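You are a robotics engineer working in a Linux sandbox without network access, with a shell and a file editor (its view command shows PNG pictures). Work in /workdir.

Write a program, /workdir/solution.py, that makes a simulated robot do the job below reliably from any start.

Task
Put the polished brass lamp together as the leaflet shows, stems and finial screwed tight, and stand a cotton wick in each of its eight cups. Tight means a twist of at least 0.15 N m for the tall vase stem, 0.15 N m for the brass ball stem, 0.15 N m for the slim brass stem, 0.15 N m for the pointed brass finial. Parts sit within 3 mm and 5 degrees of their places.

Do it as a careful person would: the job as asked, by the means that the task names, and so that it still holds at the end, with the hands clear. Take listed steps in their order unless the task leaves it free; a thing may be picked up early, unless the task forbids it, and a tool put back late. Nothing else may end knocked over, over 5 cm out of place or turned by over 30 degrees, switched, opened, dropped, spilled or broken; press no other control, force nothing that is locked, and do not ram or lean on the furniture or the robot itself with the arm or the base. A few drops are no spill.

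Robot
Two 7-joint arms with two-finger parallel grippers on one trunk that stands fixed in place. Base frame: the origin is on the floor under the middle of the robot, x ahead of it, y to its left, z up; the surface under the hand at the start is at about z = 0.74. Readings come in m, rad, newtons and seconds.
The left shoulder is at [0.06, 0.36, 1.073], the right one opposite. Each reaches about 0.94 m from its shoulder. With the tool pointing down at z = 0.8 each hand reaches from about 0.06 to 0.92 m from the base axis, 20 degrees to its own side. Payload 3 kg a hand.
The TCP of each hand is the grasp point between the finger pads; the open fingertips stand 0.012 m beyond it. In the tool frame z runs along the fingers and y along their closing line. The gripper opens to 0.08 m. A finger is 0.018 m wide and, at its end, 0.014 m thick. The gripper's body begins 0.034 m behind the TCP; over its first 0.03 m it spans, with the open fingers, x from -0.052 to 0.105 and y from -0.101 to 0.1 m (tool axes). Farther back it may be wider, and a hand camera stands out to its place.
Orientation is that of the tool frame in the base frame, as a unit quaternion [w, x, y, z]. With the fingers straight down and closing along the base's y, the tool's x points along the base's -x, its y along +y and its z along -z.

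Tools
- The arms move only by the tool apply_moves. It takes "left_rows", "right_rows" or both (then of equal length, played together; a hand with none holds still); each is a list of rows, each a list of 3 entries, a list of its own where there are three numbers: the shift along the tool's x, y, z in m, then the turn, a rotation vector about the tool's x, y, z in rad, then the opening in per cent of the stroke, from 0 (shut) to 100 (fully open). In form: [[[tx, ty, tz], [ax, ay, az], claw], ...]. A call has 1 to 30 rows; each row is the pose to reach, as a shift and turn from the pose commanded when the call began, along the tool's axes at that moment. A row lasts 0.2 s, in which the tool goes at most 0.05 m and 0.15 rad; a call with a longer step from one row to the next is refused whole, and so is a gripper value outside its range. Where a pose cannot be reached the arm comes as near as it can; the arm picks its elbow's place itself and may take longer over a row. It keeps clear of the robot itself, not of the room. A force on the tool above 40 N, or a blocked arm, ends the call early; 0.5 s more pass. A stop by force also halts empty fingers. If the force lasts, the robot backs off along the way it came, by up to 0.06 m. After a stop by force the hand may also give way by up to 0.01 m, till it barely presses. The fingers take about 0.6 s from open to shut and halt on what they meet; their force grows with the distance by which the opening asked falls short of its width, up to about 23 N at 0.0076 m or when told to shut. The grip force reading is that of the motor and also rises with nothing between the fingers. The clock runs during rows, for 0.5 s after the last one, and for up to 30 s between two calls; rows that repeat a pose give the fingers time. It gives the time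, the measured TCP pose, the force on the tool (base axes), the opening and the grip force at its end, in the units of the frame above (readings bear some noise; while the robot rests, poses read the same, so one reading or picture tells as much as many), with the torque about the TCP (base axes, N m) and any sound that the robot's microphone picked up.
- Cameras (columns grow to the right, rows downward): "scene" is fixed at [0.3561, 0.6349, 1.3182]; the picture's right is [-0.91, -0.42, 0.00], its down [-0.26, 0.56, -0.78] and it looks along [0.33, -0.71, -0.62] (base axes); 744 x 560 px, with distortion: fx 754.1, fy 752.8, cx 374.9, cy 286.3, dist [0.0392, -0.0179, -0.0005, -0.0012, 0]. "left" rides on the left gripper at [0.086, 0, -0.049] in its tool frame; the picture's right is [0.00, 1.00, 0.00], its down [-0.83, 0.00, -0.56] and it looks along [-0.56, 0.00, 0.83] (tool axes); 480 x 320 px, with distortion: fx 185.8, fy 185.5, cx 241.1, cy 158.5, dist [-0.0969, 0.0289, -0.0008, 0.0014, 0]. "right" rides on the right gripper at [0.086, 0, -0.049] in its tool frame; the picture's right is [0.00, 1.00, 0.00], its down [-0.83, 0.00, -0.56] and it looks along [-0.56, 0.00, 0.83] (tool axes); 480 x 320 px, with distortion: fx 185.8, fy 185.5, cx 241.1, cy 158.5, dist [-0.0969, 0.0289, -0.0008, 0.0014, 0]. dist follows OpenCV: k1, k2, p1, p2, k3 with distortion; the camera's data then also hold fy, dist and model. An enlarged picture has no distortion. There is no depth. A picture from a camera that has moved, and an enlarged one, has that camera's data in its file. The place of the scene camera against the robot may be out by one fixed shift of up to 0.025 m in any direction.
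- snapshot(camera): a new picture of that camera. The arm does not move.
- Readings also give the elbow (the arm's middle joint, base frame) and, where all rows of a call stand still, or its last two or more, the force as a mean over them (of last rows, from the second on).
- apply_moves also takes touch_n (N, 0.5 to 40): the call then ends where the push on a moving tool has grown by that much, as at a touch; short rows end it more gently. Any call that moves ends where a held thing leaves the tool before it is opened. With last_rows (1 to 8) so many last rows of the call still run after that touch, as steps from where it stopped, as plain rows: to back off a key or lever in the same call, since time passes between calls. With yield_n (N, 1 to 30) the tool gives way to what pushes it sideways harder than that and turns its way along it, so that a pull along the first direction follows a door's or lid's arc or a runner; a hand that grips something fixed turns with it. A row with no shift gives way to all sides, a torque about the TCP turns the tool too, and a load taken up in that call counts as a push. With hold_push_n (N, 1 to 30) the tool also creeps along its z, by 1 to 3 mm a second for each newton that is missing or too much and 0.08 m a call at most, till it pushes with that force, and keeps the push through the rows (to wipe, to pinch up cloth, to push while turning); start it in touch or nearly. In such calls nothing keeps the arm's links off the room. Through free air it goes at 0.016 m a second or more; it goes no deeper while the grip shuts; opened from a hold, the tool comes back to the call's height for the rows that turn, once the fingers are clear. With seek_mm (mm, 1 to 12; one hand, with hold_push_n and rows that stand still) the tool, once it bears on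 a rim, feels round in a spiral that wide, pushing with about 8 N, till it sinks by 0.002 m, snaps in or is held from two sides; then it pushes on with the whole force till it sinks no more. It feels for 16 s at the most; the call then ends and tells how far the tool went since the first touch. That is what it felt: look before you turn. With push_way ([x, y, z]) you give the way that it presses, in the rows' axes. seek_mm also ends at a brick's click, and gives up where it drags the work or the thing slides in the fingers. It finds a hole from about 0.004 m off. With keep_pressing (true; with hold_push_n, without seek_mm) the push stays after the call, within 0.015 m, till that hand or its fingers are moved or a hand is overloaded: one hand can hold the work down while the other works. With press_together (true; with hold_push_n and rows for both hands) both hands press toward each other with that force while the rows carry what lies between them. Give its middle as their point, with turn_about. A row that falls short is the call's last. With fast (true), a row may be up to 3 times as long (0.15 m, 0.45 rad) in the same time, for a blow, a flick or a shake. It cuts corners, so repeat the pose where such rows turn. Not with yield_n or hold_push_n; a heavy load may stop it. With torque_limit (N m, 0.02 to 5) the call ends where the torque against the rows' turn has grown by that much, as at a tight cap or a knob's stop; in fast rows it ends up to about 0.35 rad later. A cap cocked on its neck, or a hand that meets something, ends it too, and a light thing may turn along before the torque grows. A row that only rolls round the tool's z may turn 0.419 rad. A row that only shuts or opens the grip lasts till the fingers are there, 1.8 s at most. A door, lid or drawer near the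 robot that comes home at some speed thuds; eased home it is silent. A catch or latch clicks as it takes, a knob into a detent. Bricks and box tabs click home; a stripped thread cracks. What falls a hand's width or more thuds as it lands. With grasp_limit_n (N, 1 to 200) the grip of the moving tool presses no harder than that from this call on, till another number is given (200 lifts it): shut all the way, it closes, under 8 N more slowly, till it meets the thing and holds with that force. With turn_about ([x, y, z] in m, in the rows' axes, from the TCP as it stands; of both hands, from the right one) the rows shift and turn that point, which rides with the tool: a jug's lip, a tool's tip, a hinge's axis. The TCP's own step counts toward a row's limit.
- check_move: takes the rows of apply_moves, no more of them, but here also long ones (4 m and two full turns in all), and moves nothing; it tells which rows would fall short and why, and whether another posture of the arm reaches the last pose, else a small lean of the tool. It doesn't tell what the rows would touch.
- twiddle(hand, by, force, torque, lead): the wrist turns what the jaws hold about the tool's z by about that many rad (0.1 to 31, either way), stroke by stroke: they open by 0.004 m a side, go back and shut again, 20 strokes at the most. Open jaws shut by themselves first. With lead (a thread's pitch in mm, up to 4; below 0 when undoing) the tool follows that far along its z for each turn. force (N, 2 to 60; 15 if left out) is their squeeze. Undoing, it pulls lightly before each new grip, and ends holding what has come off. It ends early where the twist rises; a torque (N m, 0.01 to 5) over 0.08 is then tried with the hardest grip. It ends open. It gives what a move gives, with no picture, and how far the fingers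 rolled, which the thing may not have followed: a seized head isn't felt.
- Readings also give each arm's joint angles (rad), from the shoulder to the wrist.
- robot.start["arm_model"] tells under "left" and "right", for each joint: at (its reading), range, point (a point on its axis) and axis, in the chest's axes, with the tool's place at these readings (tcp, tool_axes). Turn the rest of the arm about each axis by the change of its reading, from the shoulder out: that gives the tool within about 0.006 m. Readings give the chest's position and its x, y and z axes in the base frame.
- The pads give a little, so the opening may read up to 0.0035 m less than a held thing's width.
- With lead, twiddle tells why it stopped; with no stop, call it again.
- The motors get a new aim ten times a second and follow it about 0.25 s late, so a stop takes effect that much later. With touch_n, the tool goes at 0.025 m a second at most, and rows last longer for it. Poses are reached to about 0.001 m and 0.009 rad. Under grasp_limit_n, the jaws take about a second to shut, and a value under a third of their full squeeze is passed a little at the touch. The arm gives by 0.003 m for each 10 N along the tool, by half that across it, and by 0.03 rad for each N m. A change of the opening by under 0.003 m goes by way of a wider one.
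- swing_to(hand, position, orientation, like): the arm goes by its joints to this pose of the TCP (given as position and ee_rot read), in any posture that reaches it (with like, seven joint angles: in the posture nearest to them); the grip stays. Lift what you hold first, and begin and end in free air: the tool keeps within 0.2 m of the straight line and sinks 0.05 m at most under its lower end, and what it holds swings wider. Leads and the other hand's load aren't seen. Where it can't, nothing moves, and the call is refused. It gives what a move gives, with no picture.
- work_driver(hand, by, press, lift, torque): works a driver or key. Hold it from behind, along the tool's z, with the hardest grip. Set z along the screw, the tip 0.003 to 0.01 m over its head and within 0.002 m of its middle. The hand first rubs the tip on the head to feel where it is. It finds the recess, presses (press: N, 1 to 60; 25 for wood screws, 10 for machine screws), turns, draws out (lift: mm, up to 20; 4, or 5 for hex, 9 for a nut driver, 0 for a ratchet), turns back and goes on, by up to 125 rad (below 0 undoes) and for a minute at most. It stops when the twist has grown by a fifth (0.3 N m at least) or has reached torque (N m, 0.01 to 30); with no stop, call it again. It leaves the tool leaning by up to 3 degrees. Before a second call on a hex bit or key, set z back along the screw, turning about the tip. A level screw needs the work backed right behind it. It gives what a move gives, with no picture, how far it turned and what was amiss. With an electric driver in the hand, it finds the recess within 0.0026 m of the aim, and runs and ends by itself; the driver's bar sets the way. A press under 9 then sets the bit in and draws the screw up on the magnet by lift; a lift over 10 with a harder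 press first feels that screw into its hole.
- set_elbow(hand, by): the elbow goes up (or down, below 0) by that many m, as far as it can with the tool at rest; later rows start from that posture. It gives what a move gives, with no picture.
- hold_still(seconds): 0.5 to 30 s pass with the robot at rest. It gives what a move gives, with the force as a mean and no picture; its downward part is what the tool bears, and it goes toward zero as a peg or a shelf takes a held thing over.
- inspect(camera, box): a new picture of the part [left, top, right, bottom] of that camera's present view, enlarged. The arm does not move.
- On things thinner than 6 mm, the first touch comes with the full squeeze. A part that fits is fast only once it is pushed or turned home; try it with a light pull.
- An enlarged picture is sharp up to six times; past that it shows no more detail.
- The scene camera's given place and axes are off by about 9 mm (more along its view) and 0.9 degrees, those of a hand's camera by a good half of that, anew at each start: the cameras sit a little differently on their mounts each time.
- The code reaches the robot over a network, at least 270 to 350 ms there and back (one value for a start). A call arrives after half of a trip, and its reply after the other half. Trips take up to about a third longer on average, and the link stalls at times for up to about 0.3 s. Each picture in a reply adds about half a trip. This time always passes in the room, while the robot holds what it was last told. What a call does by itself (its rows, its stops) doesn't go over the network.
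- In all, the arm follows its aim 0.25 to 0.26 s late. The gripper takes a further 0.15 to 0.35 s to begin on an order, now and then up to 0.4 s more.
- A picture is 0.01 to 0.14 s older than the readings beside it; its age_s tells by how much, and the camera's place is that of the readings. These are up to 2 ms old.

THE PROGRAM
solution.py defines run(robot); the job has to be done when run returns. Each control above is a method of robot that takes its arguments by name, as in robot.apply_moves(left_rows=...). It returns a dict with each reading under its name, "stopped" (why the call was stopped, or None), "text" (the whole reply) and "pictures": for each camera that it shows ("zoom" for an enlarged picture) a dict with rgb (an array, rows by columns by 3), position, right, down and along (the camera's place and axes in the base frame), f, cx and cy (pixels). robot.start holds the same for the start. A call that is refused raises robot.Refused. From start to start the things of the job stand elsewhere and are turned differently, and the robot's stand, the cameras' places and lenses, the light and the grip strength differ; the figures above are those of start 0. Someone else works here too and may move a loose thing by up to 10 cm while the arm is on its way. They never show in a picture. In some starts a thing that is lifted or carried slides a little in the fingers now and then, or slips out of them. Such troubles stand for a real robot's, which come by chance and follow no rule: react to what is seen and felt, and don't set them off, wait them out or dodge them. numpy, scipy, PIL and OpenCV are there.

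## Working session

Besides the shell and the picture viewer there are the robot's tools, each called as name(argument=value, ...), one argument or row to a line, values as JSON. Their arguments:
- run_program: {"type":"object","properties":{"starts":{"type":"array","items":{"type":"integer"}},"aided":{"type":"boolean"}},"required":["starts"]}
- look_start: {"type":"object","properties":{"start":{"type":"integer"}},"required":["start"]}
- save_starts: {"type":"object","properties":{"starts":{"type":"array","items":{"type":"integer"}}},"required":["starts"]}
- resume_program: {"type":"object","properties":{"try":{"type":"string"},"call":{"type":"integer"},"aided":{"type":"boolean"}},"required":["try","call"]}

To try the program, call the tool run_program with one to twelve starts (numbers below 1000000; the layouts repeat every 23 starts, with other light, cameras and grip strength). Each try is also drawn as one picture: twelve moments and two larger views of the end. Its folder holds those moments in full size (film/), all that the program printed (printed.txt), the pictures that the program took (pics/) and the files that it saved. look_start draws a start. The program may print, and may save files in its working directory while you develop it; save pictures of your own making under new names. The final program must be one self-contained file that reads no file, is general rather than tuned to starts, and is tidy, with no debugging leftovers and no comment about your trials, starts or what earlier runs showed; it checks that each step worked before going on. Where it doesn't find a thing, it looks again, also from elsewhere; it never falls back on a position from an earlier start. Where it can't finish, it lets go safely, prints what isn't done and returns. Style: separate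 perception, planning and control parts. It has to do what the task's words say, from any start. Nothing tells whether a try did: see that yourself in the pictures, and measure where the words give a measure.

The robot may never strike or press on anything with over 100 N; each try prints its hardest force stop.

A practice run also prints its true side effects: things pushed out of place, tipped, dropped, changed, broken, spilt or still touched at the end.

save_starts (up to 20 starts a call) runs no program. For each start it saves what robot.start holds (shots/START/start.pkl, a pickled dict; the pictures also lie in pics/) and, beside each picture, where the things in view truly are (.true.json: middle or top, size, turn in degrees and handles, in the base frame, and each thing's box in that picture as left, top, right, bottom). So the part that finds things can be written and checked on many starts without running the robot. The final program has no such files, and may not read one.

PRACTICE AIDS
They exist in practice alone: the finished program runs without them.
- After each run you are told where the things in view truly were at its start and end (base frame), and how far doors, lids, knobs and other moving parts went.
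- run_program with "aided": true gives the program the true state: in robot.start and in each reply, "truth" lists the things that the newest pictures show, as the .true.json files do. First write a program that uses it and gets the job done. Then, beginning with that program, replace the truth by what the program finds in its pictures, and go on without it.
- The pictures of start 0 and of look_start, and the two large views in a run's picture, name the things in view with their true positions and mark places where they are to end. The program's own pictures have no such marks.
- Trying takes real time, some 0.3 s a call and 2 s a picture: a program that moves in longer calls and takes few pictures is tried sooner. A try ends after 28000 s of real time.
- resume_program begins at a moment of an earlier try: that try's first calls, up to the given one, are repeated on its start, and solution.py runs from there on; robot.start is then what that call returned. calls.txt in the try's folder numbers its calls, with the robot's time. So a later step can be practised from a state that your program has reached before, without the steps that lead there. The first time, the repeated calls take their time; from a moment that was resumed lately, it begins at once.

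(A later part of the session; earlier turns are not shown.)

```bash
cd /workdir && cat src/a_head.py src/b_parts.py
```

```text
"""Put the brass oil lamp together and stand a cotton wick in each of its cups.

The file has five parts: the lamp's parts, perception, planning, control and
the job itself. Lengths are in metres, except in outlines, which are in mm.
"""

import itertools
from collections import Counter
from contextlib import suppress
from dataclasses import dataclass, field, replace
from functools import cache, cached_property, partial

import cv2
import numpy as np
from scipy import ndimage
from scipy.optimize import linear_sum_assignment
from scipy.sparse.csgraph import dijkstra
from scipy.spatial import Delaunay, cKDTree
from scipy.spatial.transform import Rotation

MM = 0.001
UP = np.array([0.0, 0.0, 1.0])
TABLE_Z = 0.74
SIDES = ("left", "right")


class Trouble(Exception):
    """A step could not be done."""


def unit(vector):
    return vector / np.maximum(np.linalg.norm(vector, axis=-1, keepdims=True), 1e-12)


def turn(rotation_vector):
    return Rotation.from_rotvec(rotation_vector).as_matrix()


def wrap(angle, period=2 * np.pi):
    return (angle + period / 2) % period - period / 2


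@dataclass(frozen=True)
class Pose:
    """A place and the matrix whose columns are the axes there."""

    at: np.ndarray
    axes: np.ndarray = field(default_factory=lambda: np.eye(3))

    def __matmul__(self, other):
        return Pose(self.outward(other.at), self.axes @ other.axes)

    def outward(self, points):
        return points @ self.axes.T + self.at

    def inward(self, points):
        return (points - self.at) @ self.axes

    def inverse(self):
        return Pose(-self.at @ self.axes, self.axes.T)

    def shifted(self, shift):
        return Pose(self.at + shift, self.axes)

    @property
    def tilt(self):
        return np.arccos(np.clip(self.axes[2, 2], -1, 1))

    @property
    def yaw(self):
        return np.arctan2(self.axes[1, 0] - self.axes[0, 1], self.axes[0, 0] + self.axes[1, 1])


def on_table(point):
    return np.array([point[0], point[1], TABLE_Z])


def apart(one, other):
    """The level distance between points."""
    return np.linalg.norm(one[..., :2] - other[..., :2], axis=-1)


def upright(x, y, z, yaw=0.0):
    return Pose(np.array([x, y, z], float), turn(UP * yaw))


# --------------------------------------------------------------------------
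# The lamp's parts
# --------------------------------------------------------------------------


class Solid:
    """A body of revolution. Its outline (radius, height) runs from the bottom out, up and back in."""

    CELL = 0.25 * MM

    def __init__(self, outline, at=(0.0, 0.0, 0.0), blind=None):
        self.outline = np.array(outline, float) * MM
        self.at = np.array(at, float)
        self.blind = blind
        steps = np.diff(self.outline, axis=0)
        self.lengths = np.linalg.norm(steps, axis=1)
        self.normals = np.c_[steps[:, 1], -steps[:, 0]] / self.lengths[:, None]
        before, after = self.normals[:-1], self.normals[1:]
        self.bends = np.arctan2(before[:, 0] * after[:, 1] - before[:, 1] * after[:, 0], (before * after).sum(1))
        self.radius, self.height = self.outline.max(0)
        filled = np.zeros((int(self.height / self.CELL) + 6, int(self.radius / self.CELL) + 6), np.uint8)
        corners = np.round((self.outline / self.CELL + (0, 2)) * 16).astype(np.int32)
        cv2.fillPoly(filled, [corners], 1, shift=4)
        self.core = cv2.erode(filled, np.ones((3, 3), np.uint8)) > 0

    def holds(self, points):
        """Tell which points lie inside the body."""
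        local = points - self.at
        column = (np.hypot(local[..., 0], local[..., 1]) / self.CELL + 0.5).astype(int)
        row = (local[..., 2] / self.CELL + 2.5).astype(int)
        return self.core[np.clip(row, 0, len(self.core) - 1), np.minimum(column, self.core.shape[1] - 1)]

    def hides(self, points, eye):
        """Tell which points the body hides from the eye."""
        reach = np.hypot(self.radius, self.height / 2)
        ways = unit(eye - points)
        offsets = self.at + UP * self.height / 2 - points
        middle = (offsets * ways).sum(1)
        half = np.sqrt(np.maximum(reach ** 2 - (offsets ** 2).sum(1) + middle ** 2, 0))
        first, last = np.maximum(middle - half, MM), middle + half
        near = last > first
        hidden = np.zeros(len(points), bool)
        if near.any():
            along = np.linspace(first[near], last[near], int(np.clip(reach / MM * 1.5, 24, 80)), axis=1)
            hidden[near] = self.holds(points[near, None] + along[..., None] * ways[near, None]).any(1)
        return hidden

    def edges(self, eye, spacing):
        """Points on the creases and the limb as the eye sees them: places, tangents, outward ways, is-limb."""
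        local = eye - self.at
        distance, bearing = max(np.hypot(local[0], local[1]), 1e-6), np.arctan2(local[1], local[0])
        radial, axial = self.normals.T
        level = axial * (local[2] - self.outline[:-1, 1]) - radial * self.outline[:-1, 0]
        rows = []
        for i, (radius, height) in enumerate(self.outline[1:-1]):
            if radius < 0.5 * MM:
                continue
            count = max(12, int(2 * np.pi * radius / spacing))
            angles = (np.arange(count) + 0.5) * 2 * np.pi / count
            front = radial[i:i + 2, None] * distance * np.cos(angles) + level[i:i + 2, None] > 0
            limb = (front[0] != front[1]) & (self.bends[i] > 0)
            keep = limb | (front.all(0) & (abs(self.bends[i]) > 0.6))
            outward = unit(self.normals[i] + self.normals[i + 1])
            rows += [(a, radius, height, 0, 0, 1, *outward, edge) for a, edge in zip(angles[keep], limb[keep])]
        for i in np.flatnonzero(abs(level) < radial * distance):
            angle = np.arccos(-level[i] / (radial[i] * distance))
            count = int(self.lengths[i] / spacing + 0.7)
            step = self.outline[i + 1] - self.outline[i]
            for share, side in itertools.product((np.arange(count) + 0.5) / max(count, 1), (-1, 1)):
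                rows.append((side * angle, *(self.outline[i] + share * step), *unit(step), 0, *self.normals[i], 1))
        rows = np.array(rows, float).reshape(-1, 9)
        if self.blind is not None:
            rows = rows[abs(wrap(rows[:, 0] + bearing - self.blind[0])) > self.blind[1]]
        cos, sin = np.cos(rows[:, 0] + bearing), np.sin(rows[:, 0] + bearing)
        places = np.c_[rows[:, 1] * cos, rows[:, 1] * sin, rows[:, 2]] + self.at
        tangents = np.c_[rows[:, 3] * cos - rows[:, 5] * sin, rows[:, 3] * sin + rows[:, 5] * cos, rows[:, 4]]
        return places, tangents, np.c_[rows[:, 6] * cos, rows[:, 6] * sin, rows[:, 7]], rows[:, 8] > 0

    def rings(self, count):
        """The outline's corners swept round the axis, as circles of so many points."""
        angles = np.arange(count) * 2 * np.pi / count
        radii, heights = self.outline[:, :1], self.outline[:, 1:]
        return np.stack([radii * np.cos(angles), radii * np.sin(angles), heights + 0 * angles], -1) + self.at


@dataclass(frozen=True, eq=False)
class Part:
    """A kind of part.

    The seat is the height at which the next part rests on it. A part that can fall over has a balance: the height of
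    its centre of mass. A part that is screwed on has a lead, in mm, and needs so many turns.
    """

    name: str
    solids: tuple
    seat: float = 0.0
    grip_height: float = 0.0
    grip_width: float = 0.0
    balance: float = 0.0
    lead: float = 0.0
    turns: int = 0
    cups: tuple = ()

    @property
    def height(self):
        return max(solid.at[2] + solid.height for solid in self.solids)

    @property
    def radius(self):
        spout = SPOUT if self.cups else 0.0
        return max(np.hypot(*solid.at[:2]) + solid.radius for solid in self.solids) + spout

    @property
    def base_radius(self):
        return self.solids[0].outline[1, 0]

    def width_between(self, low, high):
        """How wide the part is at its widest between these heights."""
        core = self.solids[0].core[int(max(low, 0) / Solid.CELL) + 2:int(high / Solid.CELL) + 3]
        return 2 * (np.flatnonzero(core.any(0)).max() + 1) * Solid.CELL

    def lying(self, spot, heading):
        """Its pose when it lies on its side, with its centre of mass over this spot and as low as it can get."""
        tilts = np.arange(1.3, 2.1, 0.01)
        heights = (self.solids[0].outline @ (np.sin(tilts), -np.cos(tilts))).max(0)
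        best = (heights + self.balance * np.cos(tilts)).argmin()
        axes = turn(UP * heading) @ turn([0, tilts[best], 0])
        return Pose(spot - axes[:, 2] * self.balance * (1, 1, 0) + UP * heights[best], axes)


def stud(diameter, base, top):
    radius = 0.485 * diameter
    return [(radius, base), (radius, top - 0.13 * diameter), (0.39 * diameter, top), (0, top)]


def dish(name, bowl, count, ring, bore):
    """An oil dish: a hub in a bowl, with cups round its rim. The cups' spouts are left out."""
    hub = [(15.9, 8), (12.9, 11.4), (12.7, 28), (bore / 2, 28), (bore / 2, 0)]
    angles = np.arange(count) * 2 * np.pi / count
    places = [np.array([ring * np.cos(angle), ring * np.sin(angle), CUP_BASE]) * MM for angle in angles]
    solids = [Solid([(bore / 2, 0)] + bowl + hub)]
    solids += [Solid(CUP, place, (angle, 1.15)) for place, angle in zip(places, angles)]
    floors = tuple(place + UP * CUP[-1][1] * MM for place in places)
    return Part(name, tuple(solids), 28 * MM, 33.5 * MM, 25.4 * MM, cups=floors)


SPOUT = 7.5 * MM
CUP_BASE = 12.4
CUP = [(0, 0), (9.1, 0), (12.9, 2.3), (15.1, 9.1), (12.6, 9.1), (11.3, 2.8), (0, 2.8)]

FOOT = Part("lamp foot", (Solid(
    [(0, 0), (67.8, 0), (68, 4.4), (62.4, 5.7), (62.4, 10.9), (56.1, 15.1), (47, 22), (38, 28.5), (31, 34.5),
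     (28.5, 39), (29.5, 40.5), (31, 42), (30.2, 45)] + stud(12, 45, 76)),), 45 * MM, 61 * MM, 12 * MM)
COLLAR = Part("bell collar", (Solid(
    [(6.3, 0), (27.9, 0), (27.9, 7.2), (24, 13.8), (17.1, 20), (6.3, 20), (6.3, 0)]),), 20 * MM, 14 * MM, 56 * MM)
VASE = Part("tall vase stem", (Solid(
    [(0, 0), (15.7, 0), (15.7, 4), (14.4, 7.1), (14.8, 10), (17.7, 19.1), (18.4, 23.9), (17.6, 29), (16.6, 35),
     (13.9, 46), (12, 54), (12.5, 56.5), (16, 58.5), (16.1, 65)] + stud(10, 65, 90)),),
    65 * MM, 62 * MM, 32 * MM, 32 * MM, 1.75, 3)
RING = Part("flat ring", (Solid(
    [(5.3, 0), (25, 0), (26.9, 1.8), (27.6, 5.2), (28, 9), (27.3, 11.2), (21, 13), (14, 14), (5.3, 14), (5.3, 0)]),),
    14 * MM, 14 * MM, 56 * MM)
BALL = Part("ball stem", (Solid(
    [(0, 0), (14.8, 0), (15, 3), (16.6, 5.9), (20.5, 11.9), (21.3, 15.9), (21.6, 20), (21.5, 24), (20.1, 28),
     (16.4, 34), (14.6, 36.8), (16.1, 40)] + stud(8, 40, 79)),), 40 * MM, 47 * MM, 32 * MM, 22 * MM, 1.5, 3)
DISH5 = dish("five-cup dish", [(18, 0), (34, 5), (45, 12), (50, 17.7), (51.4, 20.5), (47.8, 20.5), (43, 14.5),
                               (35, 10.5), (25, 8.5)], 5, 62, 8.1)
SLIM = Part("slim stem", (Solid(
    [(0, 0), (12.7, 0), (12.7, 6), (11.4, 9), (11.2, 25.1), (12.8, 28.2), (13.6, 31), (13.1, 33.9), (11.2, 37),
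     (11.4, 54), (12.5, 56.5), (14.8, 58.5), (15.2, 62)] + stud(6, 62, 101)),),
    62 * MM, 68 * MM, 30 * MM, 34 * MM, 1.25, 3)
DISH3 = dish("three-cup dish", [(15, 0), (23, 5), (29, 12), (33, 17.9), (34.4, 20.5), (30.6, 20.5), (28, 14.5),
                                (24, 10.5), (20, 8.5)], 3, 45, 6.0)
FINIAL = Part("finial", (Solid(
    [(0, 0), (12.8, 0), (12.3, 11), (13.9, 16.1), (15.3, 22), (14.8, 28), (13.3, 34.2), (7.8, 42.1), (4.5, 52),
     (1.5, 63.9), (0, 63.9)]),), 64 * MM, 32 * MM, 30 * MM, 22 * MM, 1.0, 6)
WICK = Part("cotton wick", (Solid(
    [(0, 0), (7.2, 0), (9.4, 4), (9.6, 8), (9.4, 12.7), (7, 16), (4.6, 18), (3.4, 20), (2.8, 28.1), (1.1, 35.2),
     (0, 35.2)]),), 0.0, 19.5 * MM, 18.5 * MM, 9.5 * MM)
BRASS_PARTS = (FOOT, COLLAR, VASE, RING, BALL, DISH5, SLIM, DISH3, FINIAL)
ALL_PARTS = BRASS_PARTS + (WICK,) * 8
```

```bash
cd /workdir && cat src/j_plan.py
```

```text
ARMS = {side: Arm(side) for side in SIDES}
YAWS = np.radians(np.arange(0, 360, 10))
HOVER = 0.11
NEAREST = 0.42


@dataclass
class Lamp:
    """The parts that are together so far, from the foot up, the wick in each filled cup, and which parts are tight."""

    parts: list
    wicks: dict = field(default_factory=dict)
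    tight: set = field(default_factory=set)

    @property
    def things(self):
        return self.parts + list(self.wicks.values())

    @property
    def seat(self):
        """Where the next part is to rest."""
        return self.parts[-1].pose.outward(UP * self.parts[-1].part.seat)

    @property
    def next_part(self):
        return BRASS_PARTS[len(self.parts)] if len(self.parts) < len(BRASS_PARTS) else None

    @property
    def stem(self):
        """The part whose stud stands out at the top."""
        return next(thing for thing in self.parts[::-1] if thing.part is FOOT or thing.part.lead)

    @property
    def tip(self):
        return self.stem.ends[1]

    def perch(self, part):
        """Where the next part comes to rest when it is let down over the stud: on the seat, or on its thread."""
        return self.seat + UP * part.turns * part.lead * MM

    @property
    def twist(self):
        """By how much a cup of the upper dish misses being over one of the lower."""
        return wrap(self.dishes[-1].pose.yaw - self.dishes[0].pose.yaw, 2 * np.pi / 15)

    @property
    def turns_left(self):
        """How many turns the top part is from its seat."""
        below, top = self.parts[-2:]
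        return (top.pose.at[2] - below.pose.at[2] - below.part.seat) / (top.part.lead * MM)

    @property
    def dishes(self):
        return [thing for thing in self.parts if thing.part.cups]

    @property
    def empty_cups(self):
        """The cups that are due a wick, each as a dish and a number. The upper ones wait for the finial."""
        dishes = self.dishes if self.parts[-1].part is FINIAL else self.dishes[:1]
        return [(dish, cup) for dish in dishes for cup in range(len(dish.part.cups)) if (dish, cup) not in self.wicks]

    def place(self, thing, pose):
        """Take over where one of the parts was seen. The whole lamp shifts with it, and wicks turn with their dish."""
        shift = (pose.at - thing.pose.at) * (1, 1, 0)
        if thing.part.cups:
            slip = wrap(pose.yaw - thing.pose.yaw, 2 * np.pi / len(thing.part.cups))
            thing.pose = upright(*thing.pose.at, thing.pose.yaw + slip)
        for other in self.parts:
            other.pose = other.pose.shifted(shift)
        for (dish, cup), wick in self.wicks.items():
            wick.pose = Pose(dish.floor_of(cup))

    def grown(self, count):
        """The lamp as it will be with so many parts."""
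        lamp = Lamp(list(self.parts), dict(self.wicks))
        for part in BRASS_PARTS[len(lamp.parts):count]:
            lamp.parts.append(Thing(part, Pose(lamp.seat)))
        return lamp


@dataclass
class Spot:
    """A place where a part is taken or left: what is round it, and how the hand may work there.

    The yaws are turns about the part's own axis. Shunned are tool poses that have gone wrong before.
    """

    pose: Pose
    space: Space
    shunned: list
    lift: float = HOVER
    yaws: np.ndarray = field(default_factory=lambda: YAWS)
    most_pitch: float = np.pi
    most_lean: float = 0.0
    twiddled: bool = False


@dataclass
class Hold:
    """A way to have a part between the fingers: its pose in the tool's frame before they shut, and after."""

    before: Pose
    after: Pose
    width: float
    pitch: float
    cost: float

    @property
    def gap(self):
        """The opening with which the fingers pass down beside the part."""
        return min(self.width + 0.014, FULL_OPENING)

    @property
    def thin(self):
        return self.width < 0.01


@dataclass
class Grasp:
    """A way to take a part: by which arm, with which hold, at which tool pose, and from how far above it."""

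    arm: Arm
    hold: Hold
    pose: Pose
    lift: float
    cost: float


def hold_on(height, pad, pitch, roll=0.0):
    """A part's pose in the tool's frame, when the point at this height of its axis is at this place on the pads."""
    axes = hand_axes(0, pitch, roll)
    return Pose(UP * height - axes @ pad, axes).inverse()


@cache
def usual_holds(part):
    """Holds on a part that stands. From above, the fingertips are as low at any pitch. Flat holds reach farther."""
    holds = []
    for pitch in (0.0, 0.2, -0.2, 0.4, -0.4, 0.55, -0.6, 0.7, -0.75, 0.85, -0.9, -1.05, -1.2, -1.35):
        rise = 0.012 * (np.cos(pitch) - 1) + 0.009 * abs(np.sin(pitch)) if abs(pitch) < 1 else -3 * MM
        pose = hold_on(part.grip_height + rise, np.zeros(3), pitch)
        holds.append(Hold(pose, pose, part.grip_width, pitch, 1.2 * abs(pitch)))
    return holds


@cache
def tip_holds():
    """Holds on a wick's thin end, for cramped places. The wick straightens up between rolled fingers as they shut."""
    pad = UP * 7 * MM
    holds = [Hold(hold_on(0.028, pad, pitch, roll), hold_on(0.028, pad, pitch), 6 * MM, pitch,
                  1.0 + 0.4 * abs(pitch) + 0.4 * abs(roll))
             for pitch in (0.0, 0.15, -0.15, 0.3, -0.3, -0.5, -0.75, -1.0) for roll in (0.0, 0.3, -0.3, 0.5, -0.5)]
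    return sorted(holds, key=lambda hold: hold.cost)


@cache
def side_holds(part):
    """Holds across a part that lies, from which the hand can stand it up."""
    holds = []
    for height, extra in [(part.balance + 3 * MM, 0.0)] + [(0.026, 0.5)] * (part is WICK):
        width = part.width_between(height - 7 * MM, height + 7 * MM)
        for pitch, side, depth in itertools.product((0.8, 0.95, 1.1, 1.25, 1.4, 1.57), (1, -1), (4 * MM, 8 * MM)):
            pose = hold_on(height, UP * depth, side * pitch)
            if (distance_from([Thing(part, pose)], GRIPPER_BALLS[:, :3]) - GRIPPER_BALLS[:, 3]).min() > 6 * MM:
                holds.append(Hold(pose, pose, width, side * pitch, extra + 30 * depth))
    return sorted(holds, key=lambda hold: hold.cost)


def stance(arm, spot, held, gap):
    """The best tool pose at which a part that is held so is on this spot, and its cost, which may be endless."""
    poses = [spot.pose @ Pose(np.zeros(3), axes) @ held.inverse() for axes in turn(np.outer(spot.yaws, UP))]
    lifts = np.linspace(0, spot.lift, 2 + int(spot.lift / 0.035))
    spare = np.min([arm.ease([pose.shifted(UP * lift) for pose in poses]) for lift in lifts[[0, -1]]], axis=0)
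    for lift in lifts:
        left = np.flatnonzero(spare > 0)
        if len(left):
            room = spot.space.room(arm, [poses[i].shifted(UP * lift) for i in left], gap)
            spare[left] = np.minimum(spare[left], room)
    if spot.twiddled:
        spare = ndimage.minimum_filter1d(spare, 11, mode="wrap")
    turned = np.array([wrap(Pose(pose.at, pose.axes @ FINGERS_DOWN).yaw - arm.bearing(pose.at)) for pose in poses])
    tightness = 40 * np.maximum(0.02 - spare, 0) + 150 * np.maximum(2 * spot.space.give - spare, 0)
    costs = np.where(spare > 0, tightness + 0.08 * abs(turned), np.inf)
    at, axes = stacked(poses)
    sight_room = spot.space.sight_room(at + axes @ EYE + UP * 0.036, spot.pose.at + UP * 0.018) - spot.space.give
    costs += 20 * np.clip(0.008 - sight_room, 0, 0.016)
    for other, pose in spot.shunned:
        if other is arm:
            alike = np.linalg.norm(at - pose.at, axis=1) / 0.03 + np.linalg.norm(axes - pose.axes, axis=(1, 2)) / 0.8
            costs += np.maximum(1 - alike, 0)
    return costs.min() + 0.3 * apart(spot.pose.at, arm.shoulder), poses[costs.argmin()]


def footing(arm, part, spot, held, gap):
    """Like a stance, but where the hand can't get low enough, the part may be left leaning to rock upright.

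    Gives the cost, the tool pose and the hold that an upright part in its place would have.
    """
    for lean in np.arange(0, spot.most_lean + 1e-6, 0.09):
        axes = turn([0, lean * np.sign(held.axes[0, 2]), 0]) @ held.axes
        meant = Pose(held.at - axes[:, 2] * part.base_radius * np.sin(lean), axes)
        cost, pose = stance(arm, spot, meant, gap)
        if cost < np.inf:
            return cost + 4 * lean, pose, meant
    return np.inf, None, None


def find_grasp(part, source, target=None, holds=None):
    """The best way to take a part from one spot so that the same grip sets it on another, or None."""
    best = None
    for hold, arm in itertools.product(holds or usual_holds(part), ARMS.values()):
        if (best and best.cost < hold.cost + 0.4) or (target and abs(hold.pitch) > target.most_pitch):
            continue
        cost, pose = stance(arm, source, hold.before, hold.gap)
        cost += hold.cost
        if target and cost < (best.cost if best else np.inf):
            cost += footing(arm, part, target, hold.after, hold.gap)[0]
        if cost < (best.cost if best else np.inf):
            best = Grasp(arm, hold, pose, source.lift, cost)
    return best


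@dataclass
class Bench:
    """All that is known of the table, and the choices that follow from it.

    The extent is where the parts stood at first. Taken are places that seemed free and were not.
    """

    clutter: Clutter
    loose: list = field(default_factory=list)
    lamp: Lamp = field(default_factory=lambda: Lamp([]))
    extent: np.ndarray = None
    shunned: list = field(default_factory=list)
    taken: list = field(default_factory=list)

    @property
    def things(self):
        return self.loose + self.lamp.things

    @property
    def missing(self):
        """The parts of which it is not known where they are."""
        parts = list(ALL_PARTS)
        for thing in self.things:
            parts.remove(thing.part)
        return parts

    def forget(self, thing):
        self.loose = [other for other in self.loose if other is not thing]
        self.lamp.wicks = {cup: wick for cup, wick in self.lamp.wicks.items() if wick is not thing}

    def place(self, thing, pose):
        """Take over where a thing was seen."""
        if thing in self.lamp.parts:
            self.lamp.place(thing, pose)
        else:
            thing.pose = pose

    def put_on(self, thing, yaw):
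        """Note that a part has gone over the lamp's stud."""
        thing.pose = upright(*self.lamp.perch(thing.part), yaw)
        self.forget(thing)
        self.lamp.parts.append(thing)

    def space(self, without=(), snug=()):
        return Space(self.clutter, [thing for thing in self.things if thing not in (*without, *snug)], tuple(snug))

    def hiding(self, thing):
        """What may hide a thing from a hand's camera."""
        return [other.model for other in self.things
                if other is not thing and apart(other.middle, thing.middle) < other.part.radius + 0.07
                and other.ends[:, 2].max() > thing.pose.at[2] + 3 * MM] + list(self.clutter.boards)

    def spot_of(self, thing):
        """The spot where a thing is. A dish is taken with the camera between two cups, what lies with level fingers."""
        under = [dish for dish in self.things
                 if any(np.linalg.norm(floor - dish.pose.inward(thing.pose.at)) < 0.02 for floor in dish.part.cups)]
        spot = Spot(thing.pose, self.space(snug=[thing, *under]), self.shunned, 0.06 if under else HOVER)
        if thing.fallen:
            spot.yaws = np.arctan2(thing.pose.axes[2, 1], thing.pose.axes[2, 0]) + np.array([0, np.pi])
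        elif thing.part.cups:
            sector = 2 * np.pi / len(thing.part.cups)
            spot.yaws = YAWS[abs(wrap(YAWS, sector)) < sector / 2 - 0.43]
        return spot

    def spot_for(self, thing, base):
        """The spot on the table where a thing would stand at this base. It may sit a little deep in the hand."""
        part = thing.part
        return Spot(Pose(base), self.space([thing], [Thing(part, Pose(base - UP * 2 * MM))]), self.shunned,
                    0.05 if part is FOOT else HOVER,
                    most_lean=0.72 * np.arctan2(part.base_radius, part.balance) if part.balance else 0.0)

    def seat_for(self, thing):
        """The spot on the lamp's top for its next part. A cup of the upper dish goes over one of the lower."""
        seat, part = self.lamp.seat, thing.part
        space = self.space([thing], [self.lamp.parts[-1], self.lamp.stem])
        yaws = self.lamp.dishes[0].pose.yaw + np.arange(15) * 2 * np.pi / 15 if part is DISH3 else YAWS
        return Spot(Pose(seat), space, self.shunned, self.lamp.tip[2] - seat[2] + 0.04, yaws, 0.0,
                    twiddled=bool(part.lead))

    def screwing_grasp(self, arm):
        """The way for an arm to turn the lamp's top part. Its cost may be endless."""
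        top, hold = self.lamp.parts[-1], usual_holds(self.lamp.parts[-1].part)[0]
        spot = Spot(top.pose, self.space(snug=self.lamp.parts[-3:]), self.shunned, 0.05, twiddled=True)
        cost, pose = stance(arm, spot, hold.before, hold.gap)
        return Grasp(arm, hold, pose, spot.lift, cost)

    def cup_for(self, thing, dish, cup):
        """The spot for a wick in one of a dish's cups."""
        pose = Pose(dish.floor_of(cup))
        return Spot(pose, self.space([thing], [dish, Thing(WICK, pose)]), self.shunned, 0.05, most_pitch=0.8)

    def ahead(self, part, lamp):
        """The bench as it will be when this part's turn comes, if the lamp is built where this one stands."""
        count = len(BRASS_PARTS) if part is WICK else BRASS_PARTS.index(part)
        gone = BRASS_PARTS[:BRASS_PARTS.index(SLIM) if part is WICK else count]
        return replace(self, loose=[thing for thing in self.loose if thing.part not in gone], lamp=lamp.grown(count))

    def handy(self, thing, lamp, base=None):
        """Tell whether one easy grip will bring a thing to the lamp, from where it is or from this base."""
        later = self.ahead(thing.part, lamp)
        source = later.spot_of(thing) if base is None else later.spot_for(thing, base)
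        if source.pose.tilt > 0.3 or apart(source.pose.at, lamp.seat) < FOOT.radius + thing.part.radius + 0.012:
            return False
        grasp = find_grasp(thing.part, source)
        if grasp is None or grasp.cost > (1.3 if base is None else 0.9):
            return False
        targets = ([later.cup_for(thing, later.lamp.dishes[1], cup) for cup in range(len(DISH3.cups))]
                   if thing.part is WICK else [later.seat_for(thing)])
        return sum(find_grasp(thing.part, source, target) is not None for target in targets) > len(targets) / 2

    def bare_places(self, radius):
        """Places among the lamp's parts where the table is bare of clutter within this radius."""
        places = area_grid(0.01, TABLE_Z).reshape(-1, 3)
        hull = Delaunay(np.r_[self.extent, np.minimum(self.extent, (NEAREST, np.inf))])
        places = places[hull.find_simplex(places[:, :2]) >= 0]
        for place in self.taken:
            places = places[apart(places, place) > radius + 0.06]
        return places[self.clutter.bare_within(places) > radius + 0.012]

    def choose_site(self):
        """Where to build the lamp: within both arms' reach, clear of the clutter and near to where the foot is."""
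        foot = self.lamp.parts[0].pose.at
        places = np.r_[[foot], self.bare_places(FOOT.radius)]
        reach = np.max([apart(places, arm.shoulder) for arm in ARMS.values()], axis=0)
        headroom = np.min([self.clutter.distance(places + UP * height) for height in (0.13, 0.2, 0.28)], axis=0)
        excess = np.maximum([reach - 0.695, abs(places[:, 1]) - 0.09, 0.5 - places[:, 0], 0.125 - headroom], 0).sum(0)
        cost = 8 * apart(places, foot) + 80 * excess
        cost[1:] += 1.5
        for thing in self.loose:
            in_the_way = apart(places, thing.pose.at) < FOOT.radius + thing.part.radius + 0.014
            shaded = np.full(len(places), thing.part not in BRASS_PARTS[:6])
            for arm in ARMS.values():
                wrist = thing.pose.at + 0.09 * unit(on_table(arm.shoulder) - thing.pose.at)
                if apart(thing.pose.at, arm.shoulder) < 0.78:
                    shaded &= np.minimum(apart(places, thing.pose.at), apart(places, wrist) - 0.04) < 0.14
            cost += np.maximum(in_the_way * (3 if thing.part.cups else 1.2), shaded)
        return places[cost.argmin()]

    def parking_places(self, thing, site, arms=tuple(ARMS.values())):
        """Free places to stand a thing on, off the lamp's site and within these arms' reach, the nearest first."""
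        places = self.bare_places(thing.part.radius + 0.01)
        for other in self.loose + self.lamp.parts[:1]:
            if other is not thing:
                radius = other.part.height / 2 if other.fallen else other.part.radius
                places = places[apart(places, other.middle) > thing.part.radius + radius + 0.03]
        reach = np.min([apart(places, arm.shoulder) for arm in arms], axis=0)
        cost = apart(places, thing.pose.at) + 4 * np.maximum(reach - 0.68, 0)
        if thing.part is not FOOT:
            cost += 4 * np.maximum(0.22 - apart(places, site), 0)
        chosen = []
        for place in places[np.argsort(cost)]:
            if len(chosen) < 30 and all(apart(place, other) > 0.04 for other in chosen):
                chosen.append(place)
        return chosen

    def ways_to_lift(self, thing, give=0.0):
        """The spot where a thing is, and those of its holds with which it can be taken there, the easiest first."""
        source = self.spot_of(thing)
        source.space.give = give
        holds = side_holds(thing.part) if thing.fallen else usual_holds(thing.part)
        grasp = find_grasp(thing.part, source, holds=holds)
        if not thing.fallen:
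            if grasp and grasp.cost < 1.8:
                return source, holds
            holds = holds + tip_holds() * (thing.part is WICK)
            source.yaws = np.r_[source.yaws, source.yaws + np.radians(5)]
        grasps = sorted(filter(None, (find_grasp(thing.part, source, holds=[hold]) for hold in holds)),
                        key=lambda grasp: grasp.cost)
        return source, [grasp.hold for grasp in grasps if thing.fallen or grasp.cost < grasps[0].cost + 0.4]

    def plan_shift(self, thing, site, suits, give=0.0):
        """A grasp and a spot that bring a thing to a place that suits, or None."""
        source, holds = self.ways_to_lift(thing, give)
        for place in self.parking_places(thing, site) if holds else ():
            target = self.spot_for(thing, place)
            grasp = find_grasp(thing.part, source, target, holds)
            if grasp and suits(place):
                return grasp, target
        return None

    def blockers(self, thing):
        """The fewest of a thing's nearest neighbours that have to go so that it can be taken."""
        near = sorted((other for other in self.loose if other is not thing and apart(other.middle, thing.middle) < 0.2),
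                      key=lambda other: apart(other.middle, thing.middle) - other.part.radius)
        for gone in [[other] for other in near[:3]] + [near[:2], near[:4]]:
            cleared = replace(self, loose=[other for other in self.loose if other not in gone])
            if gone and cleared.ways_to_lift(thing)[1]:
                return gone
        return []

    def vantages(self, thing, count):
        """Pairs of an arm and a tool pose from which a thing shows well, each from another side."""
        space, options = self.space(), []
        offsets = ((-0.03, 0, 0.13), (0.06, 0, 0.16), (-0.14, 0, 0.13), (-0.17, 0, 0.06))
        for arm, offset in itertools.product(ARMS.values(), offsets):
            poses = [Pose(thing.middle - axes @ offset, axes) for axes in map(hand_axes, YAWS[::3])]
            for pose, ease, room in zip(poses, arm.ease(poses), space.room(arm, poses, FULL_OPENING)):
                if ease > 0.01 and room > 0.015:
                    eye = pose.outward(EYE)
                    cost = 30 * max(0.012 - space.sees(eye, thing), 0) + np.linalg.norm(eye - thing.middle)
                    options.append((cost + 0.1 * apart(pose.at, arm.shoulder), eye, arm, pose))
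        chosen = []
        for _, eye, arm, pose in sorted(options, key=lambda option: option[0]):
            if len(chosen) < count and all(np.linalg.norm(eye - other.outward(EYE)) > 0.12 for _, other in chosen):
                chosen.append((arm, pose))
        return chosen


def posts(arm, yaw=0.0, offset=0.0):
    """Tool poses from which one hand looks over its half of the table."""
    poses = []
    for row, x in enumerate((0.42, 0.55, 0.68, 0.79)):
        for y in (0.12, 0.3, 0.48)[::-1 if row % 2 == 0 else 1]:
            poses.append(Pose(np.array([x + offset, arm.sign * (y - offset), 1.08]), hand_axes(yaw * arm.sign)))
    return [pose for pose, ease in zip(poses, arm.ease(poses)) if ease > 0.006]


def all_posts(yaw=0.0, offset=0.0):
    return [(arm, pose) for arm in ARMS.values() for pose in posts(arm, yaw, offset)]


def calibration_posts(arm):
    """Tool poses above all clutter that differ much in their turn, so that a camera's mount shows."""
    tour = ((0.5, 0.25, 0.0, 0.4), (0.62, 0.2, -1.3, 0.0), (0.62, 0.12, -1.3, 0.35), (0.58, 0.06, 0.0, 0.0),
            (0.62, 0.0, 1.2, 0.0), (0.62, 0.1, 0.3, -0.35))
    return [Pose(np.array([x, arm.sign * y, 1.08]), hand_axes(arm.sign * yaw, pitch)) for x, y, yaw, pitch in tour]
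```

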